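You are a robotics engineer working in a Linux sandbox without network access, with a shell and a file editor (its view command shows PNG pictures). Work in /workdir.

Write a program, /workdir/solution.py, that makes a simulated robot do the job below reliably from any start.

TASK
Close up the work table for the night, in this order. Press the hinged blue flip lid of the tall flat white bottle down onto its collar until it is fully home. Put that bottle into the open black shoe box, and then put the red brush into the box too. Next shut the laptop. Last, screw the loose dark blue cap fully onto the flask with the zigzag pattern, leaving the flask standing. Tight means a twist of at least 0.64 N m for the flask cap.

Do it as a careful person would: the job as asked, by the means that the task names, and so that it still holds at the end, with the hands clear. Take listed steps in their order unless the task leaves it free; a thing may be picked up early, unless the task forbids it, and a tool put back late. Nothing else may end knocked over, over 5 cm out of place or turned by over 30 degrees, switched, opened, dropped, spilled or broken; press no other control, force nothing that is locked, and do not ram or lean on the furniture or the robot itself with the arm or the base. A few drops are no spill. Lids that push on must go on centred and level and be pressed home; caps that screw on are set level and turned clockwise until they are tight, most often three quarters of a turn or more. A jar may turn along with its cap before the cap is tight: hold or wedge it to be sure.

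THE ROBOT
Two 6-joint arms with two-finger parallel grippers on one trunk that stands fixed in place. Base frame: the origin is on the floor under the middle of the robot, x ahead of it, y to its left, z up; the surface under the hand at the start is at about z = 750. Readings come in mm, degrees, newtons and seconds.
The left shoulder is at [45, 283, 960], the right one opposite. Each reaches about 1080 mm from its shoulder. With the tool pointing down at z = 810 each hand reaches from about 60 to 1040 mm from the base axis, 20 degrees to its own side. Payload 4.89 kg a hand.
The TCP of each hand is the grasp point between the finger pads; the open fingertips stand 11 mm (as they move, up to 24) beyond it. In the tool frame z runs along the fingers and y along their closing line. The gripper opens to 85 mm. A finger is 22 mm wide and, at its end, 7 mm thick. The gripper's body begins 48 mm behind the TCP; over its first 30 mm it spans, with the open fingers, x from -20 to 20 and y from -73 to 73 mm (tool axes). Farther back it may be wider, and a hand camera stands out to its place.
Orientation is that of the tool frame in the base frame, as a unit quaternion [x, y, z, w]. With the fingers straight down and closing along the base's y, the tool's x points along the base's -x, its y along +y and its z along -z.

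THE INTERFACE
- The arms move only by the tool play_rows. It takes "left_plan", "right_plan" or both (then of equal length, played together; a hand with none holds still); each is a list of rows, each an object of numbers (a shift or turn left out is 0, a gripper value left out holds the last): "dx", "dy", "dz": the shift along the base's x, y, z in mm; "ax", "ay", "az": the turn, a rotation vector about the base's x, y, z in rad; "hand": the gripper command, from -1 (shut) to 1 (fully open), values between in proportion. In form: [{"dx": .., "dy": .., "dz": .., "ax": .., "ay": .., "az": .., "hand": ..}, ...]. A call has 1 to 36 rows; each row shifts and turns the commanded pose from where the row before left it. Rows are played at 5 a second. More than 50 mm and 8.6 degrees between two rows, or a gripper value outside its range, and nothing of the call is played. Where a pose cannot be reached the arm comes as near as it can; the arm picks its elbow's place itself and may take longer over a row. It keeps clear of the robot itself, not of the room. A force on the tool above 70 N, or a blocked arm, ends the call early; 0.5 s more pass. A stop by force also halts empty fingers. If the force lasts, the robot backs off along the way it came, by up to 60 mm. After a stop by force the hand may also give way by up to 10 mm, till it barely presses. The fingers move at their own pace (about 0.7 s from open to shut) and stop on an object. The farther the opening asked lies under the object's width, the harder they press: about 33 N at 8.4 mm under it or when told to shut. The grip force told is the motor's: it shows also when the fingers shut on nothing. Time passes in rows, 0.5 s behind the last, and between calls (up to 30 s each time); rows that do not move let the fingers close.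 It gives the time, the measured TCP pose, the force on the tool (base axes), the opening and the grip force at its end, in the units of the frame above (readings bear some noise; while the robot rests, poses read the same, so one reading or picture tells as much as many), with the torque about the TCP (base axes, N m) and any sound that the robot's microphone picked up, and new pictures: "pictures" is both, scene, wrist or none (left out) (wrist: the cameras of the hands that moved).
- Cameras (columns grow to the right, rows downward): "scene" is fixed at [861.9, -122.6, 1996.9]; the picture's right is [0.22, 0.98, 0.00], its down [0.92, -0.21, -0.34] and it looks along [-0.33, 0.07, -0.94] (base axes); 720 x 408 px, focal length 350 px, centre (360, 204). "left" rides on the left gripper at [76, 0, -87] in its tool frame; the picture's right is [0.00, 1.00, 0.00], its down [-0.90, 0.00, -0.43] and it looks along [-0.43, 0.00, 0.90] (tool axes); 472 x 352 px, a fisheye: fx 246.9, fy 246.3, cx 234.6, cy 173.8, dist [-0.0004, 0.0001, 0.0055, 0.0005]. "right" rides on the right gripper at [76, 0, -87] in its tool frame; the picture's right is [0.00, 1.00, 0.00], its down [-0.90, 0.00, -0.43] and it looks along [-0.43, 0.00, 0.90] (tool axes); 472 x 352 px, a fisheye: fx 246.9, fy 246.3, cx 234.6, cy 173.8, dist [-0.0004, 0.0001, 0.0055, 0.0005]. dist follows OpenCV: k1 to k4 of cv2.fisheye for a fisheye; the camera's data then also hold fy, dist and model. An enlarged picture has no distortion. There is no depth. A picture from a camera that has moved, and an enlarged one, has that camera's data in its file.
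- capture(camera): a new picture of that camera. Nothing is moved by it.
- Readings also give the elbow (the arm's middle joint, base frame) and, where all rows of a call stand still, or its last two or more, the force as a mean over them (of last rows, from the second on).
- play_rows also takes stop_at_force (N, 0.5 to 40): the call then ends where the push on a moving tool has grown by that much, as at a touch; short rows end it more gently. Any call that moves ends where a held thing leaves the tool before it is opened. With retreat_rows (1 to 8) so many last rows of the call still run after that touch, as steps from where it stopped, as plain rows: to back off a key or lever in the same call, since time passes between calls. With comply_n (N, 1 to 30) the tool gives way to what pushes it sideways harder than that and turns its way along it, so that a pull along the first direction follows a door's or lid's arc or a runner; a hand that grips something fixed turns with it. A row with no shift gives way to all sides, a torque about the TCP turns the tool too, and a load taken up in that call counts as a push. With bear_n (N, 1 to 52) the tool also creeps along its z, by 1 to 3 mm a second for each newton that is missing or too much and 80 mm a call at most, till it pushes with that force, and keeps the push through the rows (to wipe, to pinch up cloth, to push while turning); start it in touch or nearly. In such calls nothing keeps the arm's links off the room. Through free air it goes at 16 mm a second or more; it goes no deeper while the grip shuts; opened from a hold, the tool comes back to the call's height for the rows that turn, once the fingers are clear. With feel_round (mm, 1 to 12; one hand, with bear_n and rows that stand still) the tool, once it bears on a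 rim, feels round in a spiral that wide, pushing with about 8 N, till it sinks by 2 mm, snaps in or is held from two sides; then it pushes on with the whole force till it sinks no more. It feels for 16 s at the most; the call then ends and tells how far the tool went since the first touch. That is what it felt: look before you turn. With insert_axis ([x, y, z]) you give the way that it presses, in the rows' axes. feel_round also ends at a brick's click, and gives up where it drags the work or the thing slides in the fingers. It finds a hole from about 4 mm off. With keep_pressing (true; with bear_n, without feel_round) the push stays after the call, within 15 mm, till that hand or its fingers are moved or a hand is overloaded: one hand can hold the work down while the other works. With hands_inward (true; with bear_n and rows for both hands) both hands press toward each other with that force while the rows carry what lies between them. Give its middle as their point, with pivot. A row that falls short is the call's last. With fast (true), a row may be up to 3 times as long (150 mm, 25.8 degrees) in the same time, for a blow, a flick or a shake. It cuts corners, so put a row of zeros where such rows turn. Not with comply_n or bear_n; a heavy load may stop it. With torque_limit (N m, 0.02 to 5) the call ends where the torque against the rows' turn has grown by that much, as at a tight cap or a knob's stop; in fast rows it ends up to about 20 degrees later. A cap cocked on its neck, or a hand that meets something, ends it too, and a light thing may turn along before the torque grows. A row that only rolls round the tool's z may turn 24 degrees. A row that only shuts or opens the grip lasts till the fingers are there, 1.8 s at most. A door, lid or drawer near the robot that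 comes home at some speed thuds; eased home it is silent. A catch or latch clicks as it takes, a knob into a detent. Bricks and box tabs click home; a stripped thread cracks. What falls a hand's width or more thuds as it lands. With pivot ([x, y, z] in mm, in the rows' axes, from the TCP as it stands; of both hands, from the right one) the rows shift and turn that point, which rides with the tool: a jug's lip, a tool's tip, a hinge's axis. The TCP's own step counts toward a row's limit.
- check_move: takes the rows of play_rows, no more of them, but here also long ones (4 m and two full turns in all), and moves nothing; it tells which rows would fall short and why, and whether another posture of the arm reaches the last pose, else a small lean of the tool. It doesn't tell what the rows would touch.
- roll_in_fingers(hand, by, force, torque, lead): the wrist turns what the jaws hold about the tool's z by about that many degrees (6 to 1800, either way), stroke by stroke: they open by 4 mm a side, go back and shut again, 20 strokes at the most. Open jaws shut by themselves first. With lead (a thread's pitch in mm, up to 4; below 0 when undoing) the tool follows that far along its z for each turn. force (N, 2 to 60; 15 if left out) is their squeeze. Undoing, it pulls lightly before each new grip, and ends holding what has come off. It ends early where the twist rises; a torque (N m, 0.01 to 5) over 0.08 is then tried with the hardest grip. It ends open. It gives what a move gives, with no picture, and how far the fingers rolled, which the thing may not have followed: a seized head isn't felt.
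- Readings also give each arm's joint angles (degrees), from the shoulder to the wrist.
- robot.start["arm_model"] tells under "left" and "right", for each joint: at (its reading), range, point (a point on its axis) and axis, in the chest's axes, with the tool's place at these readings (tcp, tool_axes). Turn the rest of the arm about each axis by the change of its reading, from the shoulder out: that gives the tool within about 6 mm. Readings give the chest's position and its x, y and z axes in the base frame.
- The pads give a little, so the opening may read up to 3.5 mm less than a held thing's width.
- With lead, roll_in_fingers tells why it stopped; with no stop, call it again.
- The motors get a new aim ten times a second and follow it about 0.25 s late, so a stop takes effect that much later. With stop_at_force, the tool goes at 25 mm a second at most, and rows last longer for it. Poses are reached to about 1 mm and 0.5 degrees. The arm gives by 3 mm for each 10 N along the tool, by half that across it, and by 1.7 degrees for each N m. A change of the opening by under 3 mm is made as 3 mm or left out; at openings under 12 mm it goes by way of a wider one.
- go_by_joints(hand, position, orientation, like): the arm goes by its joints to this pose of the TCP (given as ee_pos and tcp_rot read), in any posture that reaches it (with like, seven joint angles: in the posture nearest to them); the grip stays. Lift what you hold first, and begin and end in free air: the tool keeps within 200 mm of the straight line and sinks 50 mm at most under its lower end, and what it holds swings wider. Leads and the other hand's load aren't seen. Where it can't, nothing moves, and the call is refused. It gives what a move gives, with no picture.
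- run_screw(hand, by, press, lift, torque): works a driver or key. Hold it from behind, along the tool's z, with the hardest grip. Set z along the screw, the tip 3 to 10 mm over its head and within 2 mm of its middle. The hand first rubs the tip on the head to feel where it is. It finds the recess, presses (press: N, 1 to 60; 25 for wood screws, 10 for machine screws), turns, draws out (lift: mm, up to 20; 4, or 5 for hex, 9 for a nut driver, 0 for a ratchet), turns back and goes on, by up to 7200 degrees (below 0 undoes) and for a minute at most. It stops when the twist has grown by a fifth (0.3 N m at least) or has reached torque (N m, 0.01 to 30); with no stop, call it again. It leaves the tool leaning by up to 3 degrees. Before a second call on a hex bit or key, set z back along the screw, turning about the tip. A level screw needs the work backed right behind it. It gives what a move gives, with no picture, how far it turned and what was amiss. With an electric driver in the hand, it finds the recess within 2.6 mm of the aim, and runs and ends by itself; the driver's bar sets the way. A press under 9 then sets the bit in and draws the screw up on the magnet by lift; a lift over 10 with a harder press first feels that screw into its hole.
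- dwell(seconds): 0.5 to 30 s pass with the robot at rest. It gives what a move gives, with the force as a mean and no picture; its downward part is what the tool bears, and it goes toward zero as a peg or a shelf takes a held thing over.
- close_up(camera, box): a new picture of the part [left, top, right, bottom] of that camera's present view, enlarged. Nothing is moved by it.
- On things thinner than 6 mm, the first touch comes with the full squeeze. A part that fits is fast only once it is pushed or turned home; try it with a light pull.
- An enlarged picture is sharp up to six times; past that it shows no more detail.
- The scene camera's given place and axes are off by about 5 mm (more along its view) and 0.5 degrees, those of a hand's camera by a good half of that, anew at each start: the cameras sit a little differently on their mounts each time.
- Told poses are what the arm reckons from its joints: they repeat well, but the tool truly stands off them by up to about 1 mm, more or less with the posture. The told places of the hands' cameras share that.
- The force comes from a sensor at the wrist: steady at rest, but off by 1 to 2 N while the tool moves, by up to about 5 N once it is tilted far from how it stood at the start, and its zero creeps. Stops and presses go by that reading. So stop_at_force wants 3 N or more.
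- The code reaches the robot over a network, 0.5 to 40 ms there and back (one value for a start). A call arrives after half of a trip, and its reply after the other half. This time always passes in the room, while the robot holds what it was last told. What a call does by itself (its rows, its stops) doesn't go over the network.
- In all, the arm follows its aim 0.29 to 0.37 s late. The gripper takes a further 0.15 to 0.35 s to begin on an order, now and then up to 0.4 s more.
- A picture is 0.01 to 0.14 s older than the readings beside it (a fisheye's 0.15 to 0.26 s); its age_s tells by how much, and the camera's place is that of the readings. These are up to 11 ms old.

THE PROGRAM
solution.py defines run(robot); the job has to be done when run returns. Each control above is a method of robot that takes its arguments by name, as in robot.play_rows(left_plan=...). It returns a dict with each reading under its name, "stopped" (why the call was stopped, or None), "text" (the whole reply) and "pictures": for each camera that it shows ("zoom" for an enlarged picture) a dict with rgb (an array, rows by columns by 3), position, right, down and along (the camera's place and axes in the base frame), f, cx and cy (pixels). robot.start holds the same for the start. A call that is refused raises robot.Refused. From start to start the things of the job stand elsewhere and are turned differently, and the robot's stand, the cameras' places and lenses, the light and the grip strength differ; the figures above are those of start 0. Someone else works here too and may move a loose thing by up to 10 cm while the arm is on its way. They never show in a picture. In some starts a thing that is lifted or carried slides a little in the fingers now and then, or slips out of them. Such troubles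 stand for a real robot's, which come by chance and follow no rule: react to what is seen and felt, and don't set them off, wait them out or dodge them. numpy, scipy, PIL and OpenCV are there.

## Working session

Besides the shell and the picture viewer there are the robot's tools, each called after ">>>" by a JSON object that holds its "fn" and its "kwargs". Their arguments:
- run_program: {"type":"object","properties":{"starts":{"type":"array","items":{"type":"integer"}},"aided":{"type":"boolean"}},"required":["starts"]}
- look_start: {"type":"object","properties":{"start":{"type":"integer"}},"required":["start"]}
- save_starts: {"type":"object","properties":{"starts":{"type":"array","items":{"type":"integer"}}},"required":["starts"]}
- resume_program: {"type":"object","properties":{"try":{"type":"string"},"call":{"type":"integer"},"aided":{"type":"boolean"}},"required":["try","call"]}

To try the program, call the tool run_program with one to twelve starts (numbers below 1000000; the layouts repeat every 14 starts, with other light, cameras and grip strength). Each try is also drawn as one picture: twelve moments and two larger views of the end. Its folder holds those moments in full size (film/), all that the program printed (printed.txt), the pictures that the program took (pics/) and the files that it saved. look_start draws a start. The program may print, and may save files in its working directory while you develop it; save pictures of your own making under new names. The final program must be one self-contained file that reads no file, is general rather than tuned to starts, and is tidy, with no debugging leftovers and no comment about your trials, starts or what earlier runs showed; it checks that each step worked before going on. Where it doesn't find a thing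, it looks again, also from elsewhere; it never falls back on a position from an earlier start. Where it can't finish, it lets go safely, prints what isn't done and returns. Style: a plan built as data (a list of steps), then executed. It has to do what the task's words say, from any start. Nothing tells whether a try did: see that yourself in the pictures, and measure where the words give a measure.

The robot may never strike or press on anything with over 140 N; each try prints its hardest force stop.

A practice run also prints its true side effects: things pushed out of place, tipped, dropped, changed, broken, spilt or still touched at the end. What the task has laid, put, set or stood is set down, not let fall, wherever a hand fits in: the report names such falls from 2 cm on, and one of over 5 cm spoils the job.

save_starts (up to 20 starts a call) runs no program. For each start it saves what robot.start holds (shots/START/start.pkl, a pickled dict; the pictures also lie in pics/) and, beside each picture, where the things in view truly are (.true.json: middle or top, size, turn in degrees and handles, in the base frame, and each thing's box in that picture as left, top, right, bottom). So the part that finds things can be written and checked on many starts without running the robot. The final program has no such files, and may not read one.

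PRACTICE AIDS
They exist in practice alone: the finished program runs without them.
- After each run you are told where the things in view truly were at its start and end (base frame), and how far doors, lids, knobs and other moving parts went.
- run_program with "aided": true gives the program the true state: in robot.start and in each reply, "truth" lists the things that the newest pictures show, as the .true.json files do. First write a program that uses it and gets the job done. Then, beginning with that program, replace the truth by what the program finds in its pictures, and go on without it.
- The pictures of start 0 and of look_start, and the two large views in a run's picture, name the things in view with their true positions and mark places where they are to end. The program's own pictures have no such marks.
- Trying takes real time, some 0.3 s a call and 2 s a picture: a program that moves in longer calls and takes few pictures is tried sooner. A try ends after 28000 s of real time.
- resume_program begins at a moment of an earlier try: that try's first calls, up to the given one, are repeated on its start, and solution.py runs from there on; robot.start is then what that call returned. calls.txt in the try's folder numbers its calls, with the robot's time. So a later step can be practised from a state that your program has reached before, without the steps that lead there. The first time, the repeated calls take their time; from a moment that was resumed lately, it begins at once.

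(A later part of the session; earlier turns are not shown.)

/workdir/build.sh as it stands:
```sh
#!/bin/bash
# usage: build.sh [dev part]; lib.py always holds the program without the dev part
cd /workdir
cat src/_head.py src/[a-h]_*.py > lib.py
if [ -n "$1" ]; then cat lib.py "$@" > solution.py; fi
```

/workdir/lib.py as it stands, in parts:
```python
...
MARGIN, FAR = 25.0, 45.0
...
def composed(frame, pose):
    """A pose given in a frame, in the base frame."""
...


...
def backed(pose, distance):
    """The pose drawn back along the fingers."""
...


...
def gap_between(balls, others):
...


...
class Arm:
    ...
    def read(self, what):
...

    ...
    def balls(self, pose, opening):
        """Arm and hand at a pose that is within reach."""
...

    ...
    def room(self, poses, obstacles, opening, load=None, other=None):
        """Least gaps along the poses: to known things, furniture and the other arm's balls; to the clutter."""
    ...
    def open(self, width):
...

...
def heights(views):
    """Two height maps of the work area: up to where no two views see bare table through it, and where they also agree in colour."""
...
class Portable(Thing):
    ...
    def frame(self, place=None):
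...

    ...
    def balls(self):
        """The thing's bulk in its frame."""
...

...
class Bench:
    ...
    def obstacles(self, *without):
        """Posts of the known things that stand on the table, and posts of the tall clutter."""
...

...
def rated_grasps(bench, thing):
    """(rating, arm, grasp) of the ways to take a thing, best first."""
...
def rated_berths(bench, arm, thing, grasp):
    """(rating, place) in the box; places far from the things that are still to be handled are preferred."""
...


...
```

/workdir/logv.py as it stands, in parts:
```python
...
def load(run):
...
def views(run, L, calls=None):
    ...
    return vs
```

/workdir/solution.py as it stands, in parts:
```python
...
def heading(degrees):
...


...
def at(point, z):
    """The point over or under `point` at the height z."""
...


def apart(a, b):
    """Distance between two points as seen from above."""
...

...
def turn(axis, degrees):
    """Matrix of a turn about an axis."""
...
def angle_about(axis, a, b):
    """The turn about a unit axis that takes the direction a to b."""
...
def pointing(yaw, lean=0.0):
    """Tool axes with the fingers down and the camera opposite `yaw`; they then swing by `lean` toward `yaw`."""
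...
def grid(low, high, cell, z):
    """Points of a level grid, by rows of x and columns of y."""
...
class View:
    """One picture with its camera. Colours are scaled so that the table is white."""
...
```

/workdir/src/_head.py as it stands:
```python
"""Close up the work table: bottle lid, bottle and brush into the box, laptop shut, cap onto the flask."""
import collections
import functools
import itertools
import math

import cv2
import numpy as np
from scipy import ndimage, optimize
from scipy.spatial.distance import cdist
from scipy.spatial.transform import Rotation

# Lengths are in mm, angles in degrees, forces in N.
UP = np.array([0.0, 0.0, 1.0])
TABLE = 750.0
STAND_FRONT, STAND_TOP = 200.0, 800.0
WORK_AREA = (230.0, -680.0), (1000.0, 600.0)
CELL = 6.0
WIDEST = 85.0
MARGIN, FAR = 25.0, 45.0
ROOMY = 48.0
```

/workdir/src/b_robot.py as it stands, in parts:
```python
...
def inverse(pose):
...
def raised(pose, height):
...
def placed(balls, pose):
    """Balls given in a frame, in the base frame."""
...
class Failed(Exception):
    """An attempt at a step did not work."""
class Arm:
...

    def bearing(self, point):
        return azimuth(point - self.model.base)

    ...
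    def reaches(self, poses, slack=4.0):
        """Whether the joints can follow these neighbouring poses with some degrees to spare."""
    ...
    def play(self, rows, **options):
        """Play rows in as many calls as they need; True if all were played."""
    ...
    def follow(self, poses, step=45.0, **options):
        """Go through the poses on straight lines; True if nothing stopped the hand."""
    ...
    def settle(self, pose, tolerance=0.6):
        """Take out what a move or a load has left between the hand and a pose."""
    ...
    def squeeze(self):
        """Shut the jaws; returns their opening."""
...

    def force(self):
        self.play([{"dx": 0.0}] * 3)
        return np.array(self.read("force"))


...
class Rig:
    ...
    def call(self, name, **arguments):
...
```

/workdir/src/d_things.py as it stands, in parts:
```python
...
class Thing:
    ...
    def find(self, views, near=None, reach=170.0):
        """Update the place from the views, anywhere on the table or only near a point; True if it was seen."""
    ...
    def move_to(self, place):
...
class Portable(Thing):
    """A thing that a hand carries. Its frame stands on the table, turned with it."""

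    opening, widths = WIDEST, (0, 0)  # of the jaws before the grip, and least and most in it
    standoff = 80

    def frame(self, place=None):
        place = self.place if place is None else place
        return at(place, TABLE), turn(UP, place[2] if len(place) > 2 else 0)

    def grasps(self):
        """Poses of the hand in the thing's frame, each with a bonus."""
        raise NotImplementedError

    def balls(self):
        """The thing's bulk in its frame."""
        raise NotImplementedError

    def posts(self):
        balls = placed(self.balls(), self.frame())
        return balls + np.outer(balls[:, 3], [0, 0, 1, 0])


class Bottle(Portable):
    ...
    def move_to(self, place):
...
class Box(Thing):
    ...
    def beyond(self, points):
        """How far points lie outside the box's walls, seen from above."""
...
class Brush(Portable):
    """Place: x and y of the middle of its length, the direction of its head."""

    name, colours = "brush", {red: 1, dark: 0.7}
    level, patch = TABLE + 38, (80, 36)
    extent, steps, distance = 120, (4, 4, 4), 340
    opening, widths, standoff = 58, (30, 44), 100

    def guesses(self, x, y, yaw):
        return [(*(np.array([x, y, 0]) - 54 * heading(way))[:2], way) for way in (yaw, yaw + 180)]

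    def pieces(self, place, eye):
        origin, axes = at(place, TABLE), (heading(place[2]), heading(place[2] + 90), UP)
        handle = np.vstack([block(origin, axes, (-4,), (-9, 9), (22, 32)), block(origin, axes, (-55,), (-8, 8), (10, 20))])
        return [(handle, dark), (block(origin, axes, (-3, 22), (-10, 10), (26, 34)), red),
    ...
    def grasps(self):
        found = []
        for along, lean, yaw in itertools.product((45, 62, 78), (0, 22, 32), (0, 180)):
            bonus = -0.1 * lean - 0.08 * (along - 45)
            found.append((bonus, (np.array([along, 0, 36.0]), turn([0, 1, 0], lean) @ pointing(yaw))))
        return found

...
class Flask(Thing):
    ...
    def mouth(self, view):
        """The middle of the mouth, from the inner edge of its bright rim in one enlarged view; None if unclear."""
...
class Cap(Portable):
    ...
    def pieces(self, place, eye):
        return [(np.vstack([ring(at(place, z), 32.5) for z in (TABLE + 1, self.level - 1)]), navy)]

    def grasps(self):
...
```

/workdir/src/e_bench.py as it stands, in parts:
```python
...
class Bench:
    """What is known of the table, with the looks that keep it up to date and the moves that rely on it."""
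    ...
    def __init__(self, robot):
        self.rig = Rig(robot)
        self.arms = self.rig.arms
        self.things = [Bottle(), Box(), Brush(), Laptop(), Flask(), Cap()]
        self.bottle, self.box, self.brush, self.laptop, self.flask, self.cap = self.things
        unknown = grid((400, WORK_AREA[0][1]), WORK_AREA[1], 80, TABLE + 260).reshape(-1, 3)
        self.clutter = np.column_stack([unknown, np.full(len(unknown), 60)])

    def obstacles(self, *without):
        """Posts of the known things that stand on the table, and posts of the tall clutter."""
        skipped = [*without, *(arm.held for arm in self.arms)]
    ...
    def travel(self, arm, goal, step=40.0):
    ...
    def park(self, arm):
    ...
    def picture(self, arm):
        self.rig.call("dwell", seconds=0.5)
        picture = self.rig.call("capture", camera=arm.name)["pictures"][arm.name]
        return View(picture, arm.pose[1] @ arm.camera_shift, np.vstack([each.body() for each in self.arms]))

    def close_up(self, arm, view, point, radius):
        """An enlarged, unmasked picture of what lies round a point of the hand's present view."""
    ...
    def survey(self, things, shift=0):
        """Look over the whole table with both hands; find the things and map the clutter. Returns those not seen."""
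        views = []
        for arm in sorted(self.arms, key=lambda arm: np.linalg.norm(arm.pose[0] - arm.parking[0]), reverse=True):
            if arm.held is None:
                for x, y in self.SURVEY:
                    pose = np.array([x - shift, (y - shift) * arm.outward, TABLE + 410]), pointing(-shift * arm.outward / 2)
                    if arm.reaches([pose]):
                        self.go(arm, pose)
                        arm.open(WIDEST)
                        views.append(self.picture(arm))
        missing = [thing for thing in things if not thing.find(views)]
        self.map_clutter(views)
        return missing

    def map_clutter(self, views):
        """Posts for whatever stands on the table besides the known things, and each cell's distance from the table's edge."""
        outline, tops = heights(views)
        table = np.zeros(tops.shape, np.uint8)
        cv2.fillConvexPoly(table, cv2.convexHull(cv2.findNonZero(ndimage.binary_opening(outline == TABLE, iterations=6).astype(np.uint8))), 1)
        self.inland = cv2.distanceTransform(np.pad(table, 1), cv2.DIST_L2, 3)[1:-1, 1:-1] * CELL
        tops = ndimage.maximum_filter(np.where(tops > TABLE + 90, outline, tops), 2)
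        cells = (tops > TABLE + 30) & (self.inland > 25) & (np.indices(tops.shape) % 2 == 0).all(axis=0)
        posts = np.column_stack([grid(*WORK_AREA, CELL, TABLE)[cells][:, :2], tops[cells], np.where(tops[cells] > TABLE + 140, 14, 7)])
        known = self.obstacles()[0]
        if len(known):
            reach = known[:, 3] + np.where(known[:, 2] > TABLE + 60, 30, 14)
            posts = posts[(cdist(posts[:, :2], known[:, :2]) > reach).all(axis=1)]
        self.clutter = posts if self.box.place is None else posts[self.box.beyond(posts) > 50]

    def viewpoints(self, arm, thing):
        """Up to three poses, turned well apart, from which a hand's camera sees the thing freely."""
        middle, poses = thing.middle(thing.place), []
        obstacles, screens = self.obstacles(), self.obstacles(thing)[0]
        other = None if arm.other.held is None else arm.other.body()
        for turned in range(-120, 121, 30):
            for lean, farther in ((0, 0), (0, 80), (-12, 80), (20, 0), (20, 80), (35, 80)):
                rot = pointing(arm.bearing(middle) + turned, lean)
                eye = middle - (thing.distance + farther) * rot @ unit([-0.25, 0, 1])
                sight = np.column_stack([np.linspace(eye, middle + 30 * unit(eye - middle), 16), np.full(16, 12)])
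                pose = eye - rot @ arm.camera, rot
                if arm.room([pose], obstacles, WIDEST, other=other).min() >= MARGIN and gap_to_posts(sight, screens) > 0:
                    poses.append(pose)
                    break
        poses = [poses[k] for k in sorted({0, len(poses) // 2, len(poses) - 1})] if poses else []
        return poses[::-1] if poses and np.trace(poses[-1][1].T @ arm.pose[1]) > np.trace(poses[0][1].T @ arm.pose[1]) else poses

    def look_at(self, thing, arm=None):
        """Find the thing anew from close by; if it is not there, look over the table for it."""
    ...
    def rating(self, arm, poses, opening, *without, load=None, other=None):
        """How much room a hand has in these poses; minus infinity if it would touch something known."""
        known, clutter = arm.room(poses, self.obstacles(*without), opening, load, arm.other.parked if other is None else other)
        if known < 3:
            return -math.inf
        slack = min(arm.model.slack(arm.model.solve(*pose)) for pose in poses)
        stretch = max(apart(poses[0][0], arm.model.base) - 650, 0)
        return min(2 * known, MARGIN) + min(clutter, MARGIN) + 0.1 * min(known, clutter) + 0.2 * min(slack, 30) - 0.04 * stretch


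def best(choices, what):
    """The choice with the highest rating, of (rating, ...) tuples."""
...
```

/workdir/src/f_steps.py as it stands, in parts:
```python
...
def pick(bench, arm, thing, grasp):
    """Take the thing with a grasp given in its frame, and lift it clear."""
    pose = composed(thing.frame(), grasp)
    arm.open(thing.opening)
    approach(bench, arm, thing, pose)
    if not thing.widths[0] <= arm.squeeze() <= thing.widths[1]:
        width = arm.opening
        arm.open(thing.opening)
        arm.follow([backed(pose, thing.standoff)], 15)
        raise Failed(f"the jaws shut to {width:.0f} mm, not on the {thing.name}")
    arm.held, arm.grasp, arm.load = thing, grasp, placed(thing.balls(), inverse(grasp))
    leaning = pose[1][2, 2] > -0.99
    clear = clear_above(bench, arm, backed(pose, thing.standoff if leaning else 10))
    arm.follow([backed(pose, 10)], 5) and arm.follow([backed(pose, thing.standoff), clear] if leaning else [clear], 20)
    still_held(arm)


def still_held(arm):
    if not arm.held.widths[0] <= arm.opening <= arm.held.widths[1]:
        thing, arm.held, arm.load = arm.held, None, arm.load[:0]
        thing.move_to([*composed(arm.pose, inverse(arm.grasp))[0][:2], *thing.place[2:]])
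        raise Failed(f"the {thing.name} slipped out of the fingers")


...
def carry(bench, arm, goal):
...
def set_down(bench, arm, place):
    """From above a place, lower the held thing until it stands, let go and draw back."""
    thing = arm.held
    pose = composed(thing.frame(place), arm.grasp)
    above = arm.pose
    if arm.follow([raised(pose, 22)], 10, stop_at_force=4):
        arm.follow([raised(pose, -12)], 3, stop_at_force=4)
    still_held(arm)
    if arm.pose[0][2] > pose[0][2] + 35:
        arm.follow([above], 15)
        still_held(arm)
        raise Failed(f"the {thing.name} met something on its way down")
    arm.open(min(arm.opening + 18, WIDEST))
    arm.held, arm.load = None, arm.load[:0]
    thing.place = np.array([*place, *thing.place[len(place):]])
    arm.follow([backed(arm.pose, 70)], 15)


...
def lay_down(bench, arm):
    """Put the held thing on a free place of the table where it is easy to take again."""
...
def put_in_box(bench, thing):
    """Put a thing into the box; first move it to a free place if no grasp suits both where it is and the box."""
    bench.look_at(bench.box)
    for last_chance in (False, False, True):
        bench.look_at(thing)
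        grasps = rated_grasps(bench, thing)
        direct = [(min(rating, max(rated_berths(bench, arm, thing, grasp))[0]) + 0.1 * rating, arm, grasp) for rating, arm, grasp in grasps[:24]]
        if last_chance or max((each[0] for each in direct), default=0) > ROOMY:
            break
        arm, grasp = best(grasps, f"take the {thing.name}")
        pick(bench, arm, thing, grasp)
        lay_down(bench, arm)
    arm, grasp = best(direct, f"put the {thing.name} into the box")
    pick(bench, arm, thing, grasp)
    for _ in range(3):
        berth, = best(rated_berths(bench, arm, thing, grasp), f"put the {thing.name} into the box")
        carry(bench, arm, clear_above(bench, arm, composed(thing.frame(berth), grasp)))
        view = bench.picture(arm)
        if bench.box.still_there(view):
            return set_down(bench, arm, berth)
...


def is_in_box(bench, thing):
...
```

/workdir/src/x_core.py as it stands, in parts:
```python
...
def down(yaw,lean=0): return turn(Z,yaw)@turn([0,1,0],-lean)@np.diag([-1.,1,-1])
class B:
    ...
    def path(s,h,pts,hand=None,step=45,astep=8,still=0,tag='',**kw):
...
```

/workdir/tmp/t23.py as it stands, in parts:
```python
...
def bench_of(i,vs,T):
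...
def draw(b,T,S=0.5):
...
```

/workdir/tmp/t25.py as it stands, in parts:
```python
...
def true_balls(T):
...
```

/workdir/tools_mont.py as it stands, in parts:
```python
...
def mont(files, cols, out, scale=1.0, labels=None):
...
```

```bash
cd /workdir && python3 - <<'EOF'
p='src/e_bench.py'; s=open(p).read()
s=s.replace("return min(2 * known, MARGIN) + min(clutter, MARGIN) + 0.1 * min(known, clutter)","return min(2 * known, MARGIN) + min(3 * clutter - 2 * MARGIN, MARGIN) + 0.1 * min(known, clutter)")
open(p,'w').write(s)
p='src/d_things.py'; s=open(p).read()
s=s.replace("itertools.product((45, 62, 78), (0, 22, 32), (0, 180))","itertools.product((45, 65, 84), (0, 13, 22, 31), (0, 180))")
s=s.replace("opening, widths, standoff = 58, (30, 44), 100","opening, widths, standoff = 54, (30, 44), 100")
open(p,'w').write(s)
EOF
./build.sh; sed -i 's/,58)/,54)/g' tmp/t26.py; python3 tmp/t26.py
```

```text
1 bottle 65 l | -9 l ax84 lean22 cam+1 pump 18 [45.  5.] | -12 l ax84 lean31 cam+1 pump 17 [45.  4.] | -13 l ax84 lean22 cam-1 pump 18 [45.  5.] 
14 bottle 67 l | -0 l ax84 lean13 cam+1 pump 14 [45.  8.] | -2 r ax84 lean13 cam+1 pump 14 [45.  8.] | -6 l ax84 lean22 cam+1 pump 18 [45.  7.] 
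15 bottle 65 l | -9 l ax84 lean22 cam+1 pump 18 [45.  5.] | -12 l ax84 lean31 cam+1 pump 17 [45.  4.] | -13 l ax84 lean22 cam-1 pump 18 [45.  5.] 
16 bottle 65 r | -10 r ax84 lean22 cam-1 pump 18 [45.  5.] | -10 r ax84 lean22 cam+1 pump 18 [45.  5.] | -13 r ax84 lean31 cam-1 pump 15 [45.  4.] 
17 bottle 65 r | -19 l ax84 lean0 cam+1 pump -2 [7. 5.] | -21 r ax84 lean0 cam+1 pump -2 [7. 5.] | -21 r ax84 lean13 cam-1 pump 17 [13.  1.] 
18 bottle 67 l | 17 l ax84 lean13 cam+1 pump 14 [17. 13.] | 14 r ax84 lean13 cam-1 pump 17 [17. 13.] | 14 r ax84 lean13 cam+1 pump 14 [17. 13.] 
19 bottle 67 l | 7 l ax84 lean13 cam+1 pump 14 [45. 10.] | 6 r ax84 lean13 cam-1 pump 17 [45. 10.] | 6 r ax84 lean13 cam+1 pump 14 [45. 10.] 
20 bottle 66 l | -8 l ax84 lean31 cam+1 pump 17 [39.  6.] | -9 l ax84 lean22 cam+1 pump 18 [45.  6.] | -12 l ax84 lean31 cam-1 pump 15 [39.  6.] 
21 bottle 67 l | 7 l ax84 lean13 cam+1 pump 14 [45. 10.] | 3 l ax84 lean13 cam-1 pump 17 [45. 10.] | 2 l ax84 lean22 cam+1 pump 18 [37.  9.] 
22 bottle 66 l | -15 l ax84 lean22 cam+1 pump 18 [45.  4.] | -16 r ax84 lean22 cam-1 pump 18 [31.  4.] | -16 r ax84 lean22 cam+1 pump 18 [31.  4.] 
23 bottle 66 l | -13 l ax84 lean22 cam+1 pump 18 [45.  4.] | -17 l ax84 lean31 cam+1 pump 17 [41.  3.] | -18 l ax84 lean22 cam-1 pump 18 [45.  4.] 
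24 bottle 63 l | 7 l ax84 lean13 cam+1 pump 14 [45. 10.] | 6 r ax84 lean13 cam-1 pump 17 [13. 10.] | 6 r ax84 lean13 cam+1 pump 14 [13. 10.] 
25 bottle 65 l | 49 l ax45 lean0 cam+1 pump 84 [ 8. 45.] | 47 l ax45 lean0 cam-1 pump 70 [ 8. 45.] | 45 r ax45 lean0 cam+1 pump 84 [ 8. 45.] 
26 bottle 66 l | -28 l ax84 lean13 cam+1 pump 14 [45. -1.] | -32 l ax84 lean13 cam-1 pump 17 [45. -1.] | -33 l ax84 lean22 cam+1 pump 18 [45. -3.] 
27 bottle 67 l | -18 l ax84 lean22 cam+1 pump 18 [45.  3.] | -22 l ax84 lean31 cam+1 pump 17 [45.  2.] | -23 l ax84 lean22 cam-1 pump 18 [45.  3.] 
```

```bash
cd /workdir && cat > tmp/t27.py <<'EOF'
import sys,time,itertools; sys.path.insert(0,'/workdir'); sys.path.insert(0,'/workdir/tmp')
import logv, data, tr, lib as L, numpy as np, cv2
from t23 import bench_of, draw
from t25 import true_balls
from tools_mont import mont
np.set_printoptions(precision=0,suppress=True,linewidth=200)
ims=[]
for i in data.ALL:
    vs,T=data.views(i,L,('survey','brush'))
    vs=[v for v in vs if not (v.pose[0][0]>790 and abs(v.pose[0][1])>300)]
    if i==14: print([(v.tag,v.origin.round()) for v in vs if v.tag=='brush'])
    b=bench_of(i,vs,T); b.bottle.place[3]=0
    G=L.rated_grasps(b,b.bottle); c=max(((min(r,max(L.rated_berths(b,a,b.bottle,g))[0])+.1*r,a,g) for r,a,g in G),key=lambda e:e[0])
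    r,berth=max(L.rated_berths(b,c[1],b.bottle,c[2])); b.bottle.place[:3]=berth
    G=L.rated_grasps(b,b.brush); pump,bowl=true_balls(T); line=f'{i} '
    for r,arm,g in G[:3]:
        pose=L.composed(b.brush.frame(),g); P=[L.backed(pose,d) for d in (0,25,50,75,100)]; B=[arm.balls(p,54) for p in P]
        line+=f"| {r:.0f} {arm.name[0]} ax{g[0][0]:.0f} lean{np.degrees(np.arccos(-g[1][2,2])):.0f} cam{np.sign(g[1][0,0]):+.0f} pump {min(L.gap_between(x,pump) for x in B):.0f} {arm.room(P,b.obstacles(b.brush),54)} "
    print(line,flush=True)
    c=b.brush.place; y,x=int((c[0]-220)*.9),int((c[1]+680)*.9)
    ims.append(draw(b,T,.9)[y-170:y+130,x-270:x+150])
mont(ims[:12],4,'tmp/m.png',1.0,list(data.ALL))
EOF
python3 tmp/t27.py
```

```text
[('brush', array([ 820.,   58., 1128.])), ('brush', array([ 692.,  109., 1128.])), ('brush', array([ 621.,   -7., 1127.])), ('brush', array([ 723.,  -99., 1128.]))]
14 | -0 l ax84 lean13 cam+1 pump 14 [45.  8.] | -2 r ax84 lean13 cam-1 pump 17 [45.  8.] | -2 r ax84 lean13 cam+1 pump 14 [45.  8.] 
15 | 7 l ax84 lean13 cam+1 pump 14 [45. 10.] | 6 r ax84 lean13 cam-1 pump 17 [22. 10.] | 6 r ax84 lean13 cam+1 pump 14 [22. 10.] 
16 | 7 l ax84 lean13 cam+1 pump 14 [36. 10.] | 6 r ax84 lean13 cam-1 pump 17 [45. 10.] | 6 r ax84 lean13 cam+1 pump 14 [45. 10.] 
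17 | 20 r ax84 lean13 cam-1 pump 17 [13. 15.] | -9 r ax84 lean0 cam-1 pump -2 [37.  5.] | -12 l ax84 lean0 cam-1 pump -2 [36.  5.] 
18 | 17 l ax84 lean13 cam+1 pump 14 [17. 13.] | 14 r ax84 lean13 cam-1 pump 17 [17. 13.] | 14 r ax84 lean13 cam+1 pump 14 [17. 13.] 
19 | 7 l ax84 lean13 cam+1 pump 14 [45. 10.] | 6 r ax84 lean13 cam-1 pump 17 [45. 10.] | 6 r ax84 lean13 cam+1 pump 14 [45. 10.] 
20 | 14 l ax84 lean31 cam+1 pump 17 [39. 13.] | 13 l ax84 lean22 cam+1 pump 18 [45. 13.] | 10 l ax84 lean31 cam-1 pump 15 [39. 13.] 
21 | 7 l ax84 lean13 cam+1 pump 14 [45. 10.] | 3 l ax84 lean13 cam-1 pump 17 [45. 10.] | 2 l ax84 lean22 cam+1 pump 18 [37.  9.] 
22 | -0 l ax84 lean13 cam+1 pump 14 [45.  8.] | -2 r ax84 lean13 cam+1 pump 14 [45.  8.] | -6 l ax84 lean22 cam+1 pump 18 [45.  7.] 
23 | -13 l ax84 lean22 cam+1 pump 18 [45.  4.] | -16 l ax84 lean31 cam+1 pump 17 [41.  3.] | -18 l ax84 lean22 cam-1 pump 18 [45.  4.] 
24 | 18 l ax84 lean22 cam+1 pump 18 [45. 14.] | 16 l ax84 lean13 cam+1 pump 14 [45. 13.] | 15 r ax84 lean13 cam-1 pump 17 [13. 13.] 
25 | 49 l ax45 lean0 cam+1 pump 84 [ 8. 45.] | 47 l ax45 lean0 cam-1 pump 70 [ 8. 45.] | 45 r ax45 lean0 cam+1 pump 84 [ 8. 45.] 
26 | -28 l ax84 lean13 cam+1 pump 14 [45. -1.] | -32 l ax84 lean13 cam-1 pump 17 [45. -1.] | -33 l ax84 lean22 cam+1 pump 18 [45. -3.] 
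27 | -0 l ax84 lean13 cam+1 pump 14 [45.  8.] | -2 r ax84 lean13 cam-1 pump 17 [20.  8.] | -2 r ax84 lean13 cam+1 pump 14 [20.  8.] 
```

View /workdir/tmp/m.png

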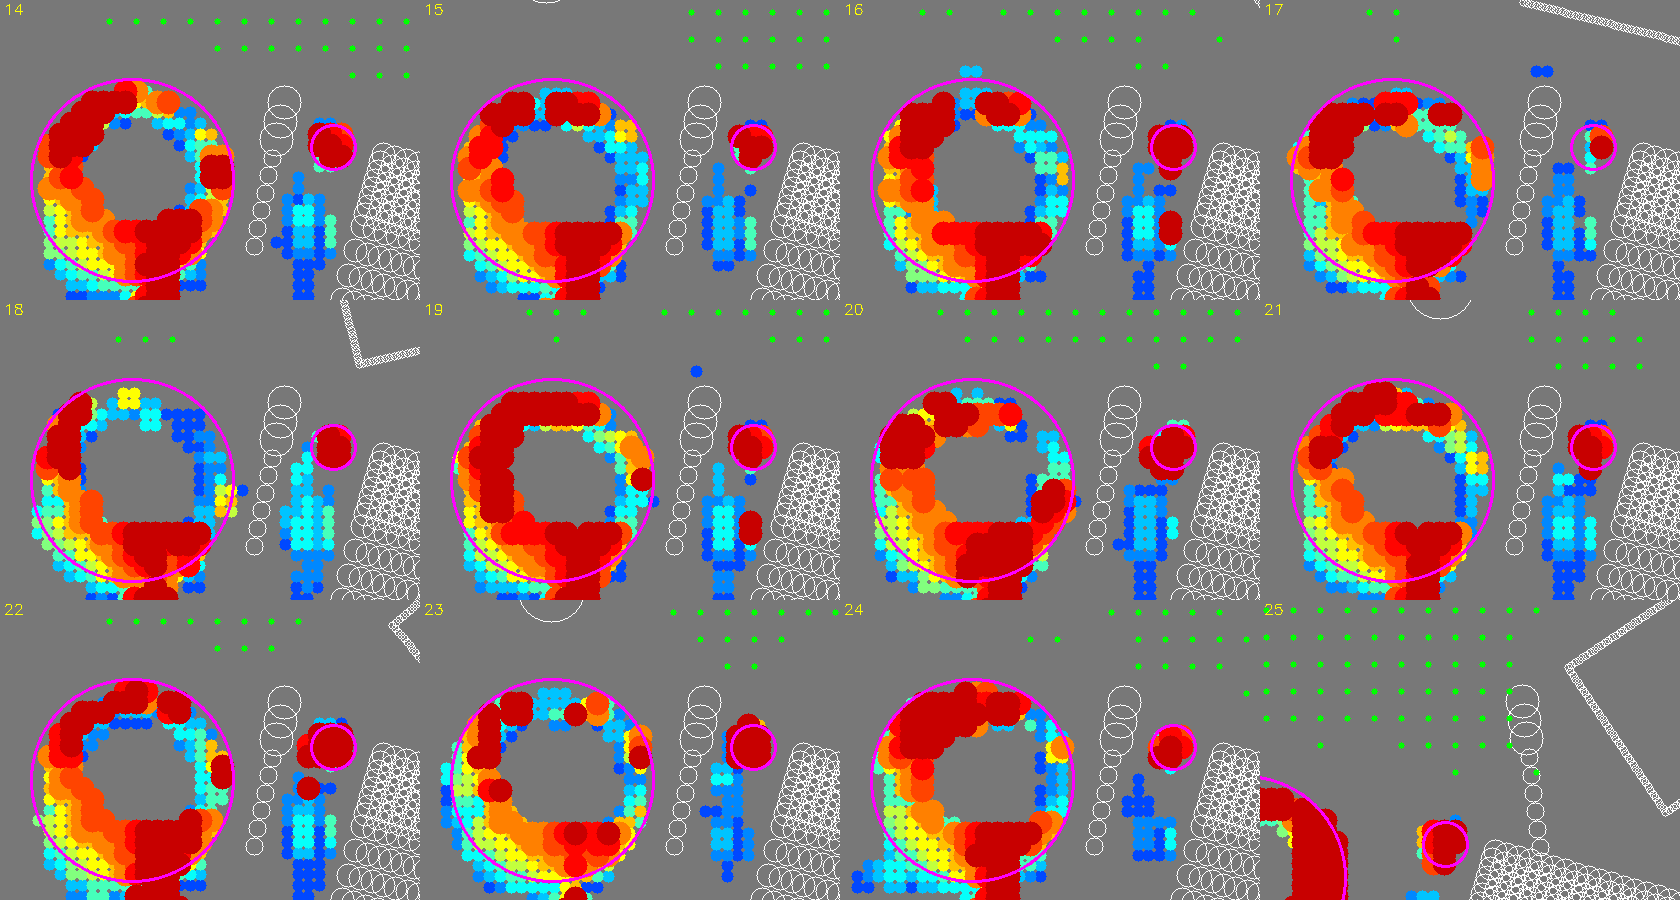

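```bash
cd /workdir && python3 - <<'EOF'
p='src/e_bench.py'; s=open(p).read()
a=s.index("        missing = [thing for thing in things if not thing.find(views)]"); b=s.index('    def viewpoints')
s=s[:a]+'''        missing = [thing for thing in things if not thing.find(views)]
        outline, tops = heights(views)
        table = np.zeros(tops.shape, np.uint8)
        cv2.fillConvexPoly(table, cv2.convexHull(cv2.findNonZero(ndimage.binary_opening(outline == TABLE, iterations=6).astype(np.uint8))), 1)
        self.inland = cv2.distanceTransform(np.pad(table, 1), cv2.DIST_L2, 3)[1:-1, 1:-1] * CELL
        self.overview, self.accounted = views, self.obstacles()[0]
        self.clutter = self.clutter_of(outline, tops)
        return missing

    def clutter_of(self, outline, tops):
        """Posts for whatever two height maps show on the table besides the known things."""
        tops = ndimage.maximum_filter(np.where(tops > TABLE + 90, outline, tops), 2)
        cells = (tops > TABLE + 30) & (self.inland > 25) & (np.indices(tops.shape) % 2 == 0).all(axis=0)
        posts = np.column_stack([grid(*WORK_AREA, CELL, TABLE)[cells][:, :2], tops[cells], np.where(tops[cells] > TABLE + 140, 14, 7)])
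        known = np.vstack([self.accounted, self.obstacles()[0]])
        reach = known[:, 3] + np.where(known[:, 2] > TABLE + 60, 30, 14)
        posts = posts[(cdist(posts[:, :2], known[:, :2]) > reach).all(axis=1)]
        return posts if self.box.place is None else posts[self.box.beyond(posts) > 50]

    def refine_clutter(self, thing, views):
        """Map the clutter round a thing anew, with close views added."""
        old, new = self.clutter, self.clutter_of(*heights(self.overview + views))
        far, near = (cdist(posts[:, :2], [thing.place[:2]])[:, 0] for posts in (old, new))
        self.clutter = np.vstack([old[far > 130], new[near <= 130]])

'''+s[b:]
s=s.replace('''        self.clutter = np.column_stack([unknown, np.full(len(unknown), 60)])
''','''        self.clutter = np.column_stack([unknown, np.full(len(unknown), 60)])
        self.overview, self.accounted = [], None  # the last survey's views, and the known things' posts at that time
        self.inland = None  # how far each cell of the work area lies from the table's edge
''')
s=s.replace("        self.rig.call(\"dwell\", seconds=0.5)\n        picture = self.rig.call(\"capture\", camera=arm.name)[\"pictures\"][arm.name]\n        return View(picture, arm.pose[1] @ arm.camera_shift, np.vstack",
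            "        self.rig.call(\"dwell\", seconds=0.5)\n        picture = self.rig.call(\"capture\", camera=arm.name)[\"pictures\"][arm.name]\n        return View(picture, arm.pose[1] @ arm.camera_shift, np.vstack")
open(p,'w').write(s)

p='src/f_steps.py'; s=open(p).read()
s=s.replace('''        bench.look_at(thing)
        grasps = rated_grasps(bench, thing)
''','''        bench.refine_clutter(thing, bench.look_at(thing))
        grasps = rated_grasps(bench, thing)
''')
s=s.replace('''    arm.held, arm.load = None, arm.load[:0]
    thing.place = np.array([*place''','''    arm.holds(None)
    thing.place = np.array([*place''')
s=s.replace('''    arm.held, arm.grasp, arm.load = thing, grasp, placed(thing.balls(), inverse(grasp))
''','''    arm.holds(thing, grasp)
''')
s=s.replace('''        thing, arm.held, arm.load = arm.held, None, arm.load[:0]
        thing.move_to([*composed(arm.pose, inverse(arm.grasp))[0][:2], *thing.place[2:]])
''','''        thing = arm.held
        thing.move_to([*composed(arm.pose, inverse(arm.grasp))[0][:2], *thing.place[2:]])
        arm.holds(None)
''')
open(p,'w').write(s)

p='src/b_robot.py'; s=open(p).read()
s=s.replace('''    def bearing(self, point):''','''    def holds(self, thing, grasp=None):
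        """Note what is in the fingers; with a grasp it is carried along."""
        self.held, self.grasp = thing, grasp
        self.load = np.zeros((0, 4)) if grasp is None else placed(thing.balls(), inverse(grasp))

    def bearing(self, point):''')
s=s.replace('''    def force(self):
        self.play([{"dx": 0.0}] * 3)
        return np.array(self.read("force"))
''','''    def twist(self):
        """The torque about the upright at rest."""
        self.play([{"dx": 0.0}] * 3)
        return self.read("moment")[2]
''')
open(p,'w').write(s)

p='src/d_things.py'; s=open(p).read()
s=s.replace('''    standoff = 80

    def frame(self, place=None):
        place = self.place if place is None else place
        return at(place, TABLE)''','''    standoff, floor = 80, TABLE

    def frame(self, place=None):
        place = self.place if place is None else place
        return at(place, self.floor)''')
s=s.replace('''for z in (TABLE + 1, self.level - 1)]), navy)]
''','''for z in (self.floor + 1, self.level - 1)]), navy)]

    def rest_on(self, place, floor):
        self.place, self.floor, self.level = np.array(place[:2]), floor, floor + 23
''')
open(p,'w').write(s)
EOF
cat > src/g_cap.py <<'EOF'


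# --------------------------------------------------------------------------- the flask's cap

def beside_mouth(arm, flask, turned):
    """A pose from which the camera looks down into the mouth, past a cap in the fingers."""
    yaw = arm.bearing(flask.position) + turned
    return flask.position + 70 * heading(yaw) + 60 * UP, pointing(yaw)


def stroke(arm, flask, height=25):
    """Poses on the cap through one clockwise stroke of the wrist."""
    return [(flask.position + height * UP, pointing(arm.bearing(flask.position) + turned)) for turned in range(100, -121, -20)]


def rated_holds(bench, holder):
    """(rating, poses) of the ways to hold the flask from the side, out of the way of the hand that turns."""
    flask, turner = bench.flask, holder.other
    busy = stroke(turner, flask)[::2] + [beside_mouth(turner, flask, turned) for turned in range(-80, 101, 45)]
    if not all(turner.reaches([pose, raised(pose, 60)]) for pose in busy):
        return []
    swept = np.vstack([turner.balls(pose, WIDEST) for pose in busy])
    found = []
    for yaw, lean in itertools.product(range(0, 360, 10), (68, 60)):
        grip = at(flask.place, TABLE + 110), pointing(yaw, lean)
        poses = [backed(grip, distance) for distance in (3, 45, 90, 130)]
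        found.append((bench.rating(holder, poses, WIDEST, flask, bench.cap, other=swept) + 0.3 * lean, poses))
    return found


def see_mouth(bench, arm, turned):
    """Look into the flask from one side; the middle of its mouth as the camera sees it."""
    flask = bench.flask
    carry(bench, arm, beside_mouth(arm, flask, turned))
    middle = flask.mouth(bench.close_up(arm, bench.picture(arm), flask.position, 55))
    if middle is None or apart(middle, flask.place) > 12:
        raise Failed("the flask is no longer where it was")
    return middle


def hold_flask(bench, holder):
    flask = bench.flask
    poses, = best(rated_holds(bench, holder), "hold the flask")
    see_mouth(bench, holder.other, -80)
    holder.open(WIDEST)
    bench.travel(holder, poses[-1])
    see_mouth(bench, holder.other, -80)
    holder.holds(flask)
    if not holder.follow(poses[:1], 10, stop_at_force=4):
        raise Failed("the fingers met something on their way to the flask")
    if not 68 < holder.squeeze() < 78:
        raise Failed(f"the jaws shut to {holder.opening:.0f} mm, not on the flask")


def release_flask(holder):
    holder.open(WIDEST)
    holder.follow([backed(holder.pose, 125)], 15)
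    holder.holds(None)


def set_cap_on(bench, arm):
    """Lower the held cap onto the mouth, whose true middle lies between two sightings from opposite sides."""
    flask = bench.flask
    flask.move_to((see_mouth(bench, arm, -80) + see_mouth(bench, arm, 100))[:2] / 2)
    arm.follow(stroke(arm, flask, 60)[:1] + stroke(arm, flask, 42)[:1], 15)
    still_held(arm)
    arm.settle(stroke(arm, flask, 42)[0], 0.3)
    touched = not arm.follow(stroke(arm, flask, 15)[:1], 2, stop_at_force=5)
    still_held(arm)
    print("   touched", touched, (arm.pose[0] - flask.position).round(1), arm.read("force"))
    if not touched:
        raise Failed("the cap did not come down on the flask")


def turn_cap(bench, arm):
    """Turn the cap stroke by stroke until it is tight; returns the twist reached and the degrees turned."""
    flask, total = bench.flask, 0.0
    zero = arm.twist()
    for _ in range(3):
        before = arm.pose
        free = arm.play([{"az": -math.radians(6.1)}] * 36, bear_n=6, torque_limit=0.35)
        twist = arm.twist() - zero
        total += (20 - angle_about(UP, before[1][:, 0], arm.pose[1][:, 0])) % 360 - 20
        print("   stroke", round(total), (arm.pose[0] - flask.position).round(1), arm.read("force"), arm.read("moment"), round(twist, 2))
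        for _ in range(0 if free else 4):
            if twist > TIGHT:
                return twist, total
            before = arm.pose
            arm.play([{"az": -math.radians(0.8)}] * 30, torque_limit=max(TIGHT + 0.05 - twist, 0.05))
            twist = arm.twist() - zero
            total -= angle_about(UP, before[1][:, 0], arm.pose[1][:, 0])
            print("   slow", round(total), (arm.pose[0] - flask.position).round(1), arm.read("force"), arm.read("moment"), round(twist, 2))
        arm.open(WIDEST)
        arm.follow(stroke(arm, flask)[-2::-1])
        arm.squeeze()
    return twist, total


def screw_cap_on(bench):
    """One hand takes the cap; the other holds the flask while the cap is set on and turned tight."""
    flask, cap = bench.flask, bench.cap
    bench.look_at(flask)
    bench.look_at(cap)
    holds = {arm: max((rating for rating, _ in rated_holds(bench, arm.other)), default=-math.inf) for arm in bench.arms}
    arm, grasp = best([(rating + holds[arm], arm, grasp) for rating, arm, grasp in rated_grasps(bench, cap)],
                      "turn the cap while the other hand holds the flask")
    pick(bench, arm, cap, grasp)
    hold_flask(bench, arm.other)
    set_cap_on(bench, arm)
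    twist, turned = turn_cap(bench, arm)
    print(f"  the cap was turned by {turned:.0f} degrees, up to a twist of {twist:.2f} N m")
    arm.open(WIDEST)
    arm.holds(None)
    cap.rest_on(flask.place, flask.level)
    arm.shift(60 * UP, 15)
    release_flask(arm.other)


def cap_is_on(bench):
    bench.look_at(bench.cap)
    return bench.cap.floor > TABLE and apart(bench.cap.place, bench.flask.place) < 15
EOF
cat > src/h_plan.py <<'EOF'


# --------------------------------------------------------------------------- the plan

def find_everything(bench):
    missing = bench.things
    for shift in (0, 30, 60):
        missing = missing and bench.survey(missing, shift)
    if missing:
        raise Failed("not found: " + ", ".join(thing.name for thing in missing))


def let_go(bench):
    """Empty the hands: the flask stays where it stands, anything else is laid down."""
    for arm in bench.arms:
        if arm.held is bench.flask:
            release_flask(arm)
    for arm in bench.arms:
        if arm.held is not None:
            lay_down(bench, arm)


def clear_hands(bench):
    for arm in sorted(bench.arms, key=lambda arm: -arm.pose[0][2]):
        bench.park(arm)


Step = collections.namedtuple("Step", "task act check")

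PLAN = [
    Step("find the things on the table", find_everything, None),
    Step("press the bottle's flip lid home", shut_flip_lid, flip_lid_is_shut),
    Step("put the bottle into the box", lambda bench: put_in_box(bench, bench.bottle), lambda bench: is_in_box(bench, bench.bottle)),
    Step("put the brush into the box", lambda bench: put_in_box(bench, bench.brush), lambda bench: is_in_box(bench, bench.brush)),
    Step("shut the laptop", shut_laptop, laptop_is_shut),
    Step("screw the cap onto the flask", screw_cap_on, cap_is_on),
    Step("take the hands clear", clear_hands, None),
]


def carry_out(bench, step):
    """Attempt a step until its check passes; True if it did."""
    for _ in range(ATTEMPTS):
        try:
            let_go(bench)
            step.act(bench)
            if step.check is None or step.check(bench):
                return True
            print("  the check shows that it is not done")
        except (Failed, bench.rig.robot.Refused) as trouble:
            print(f"  {trouble}")
    return False


def run(robot):
    bench = Bench(robot)
    for number, step in enumerate(PLAN):
        print(f"{number + 1}. {step.task}")
        if not carry_out(bench, step):
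            carry_out(bench, PLAN[-1])
            print("Not done: " + "; ".join(each.task for each in PLAN[number:-1] or PLAN[-1:]))
            return
    print("Done.")
EOF
cat >> src/_head.py <<'EOF'
TIGHT = 0.85  # N m; the task asks for 0.64
ATTEMPTS = 3
EOF
./build.sh src/dev.py; python3 -m pyflakes solution.py 2>/dev/null | head; python3 -c "import solution"
```

```text
(no output)
```

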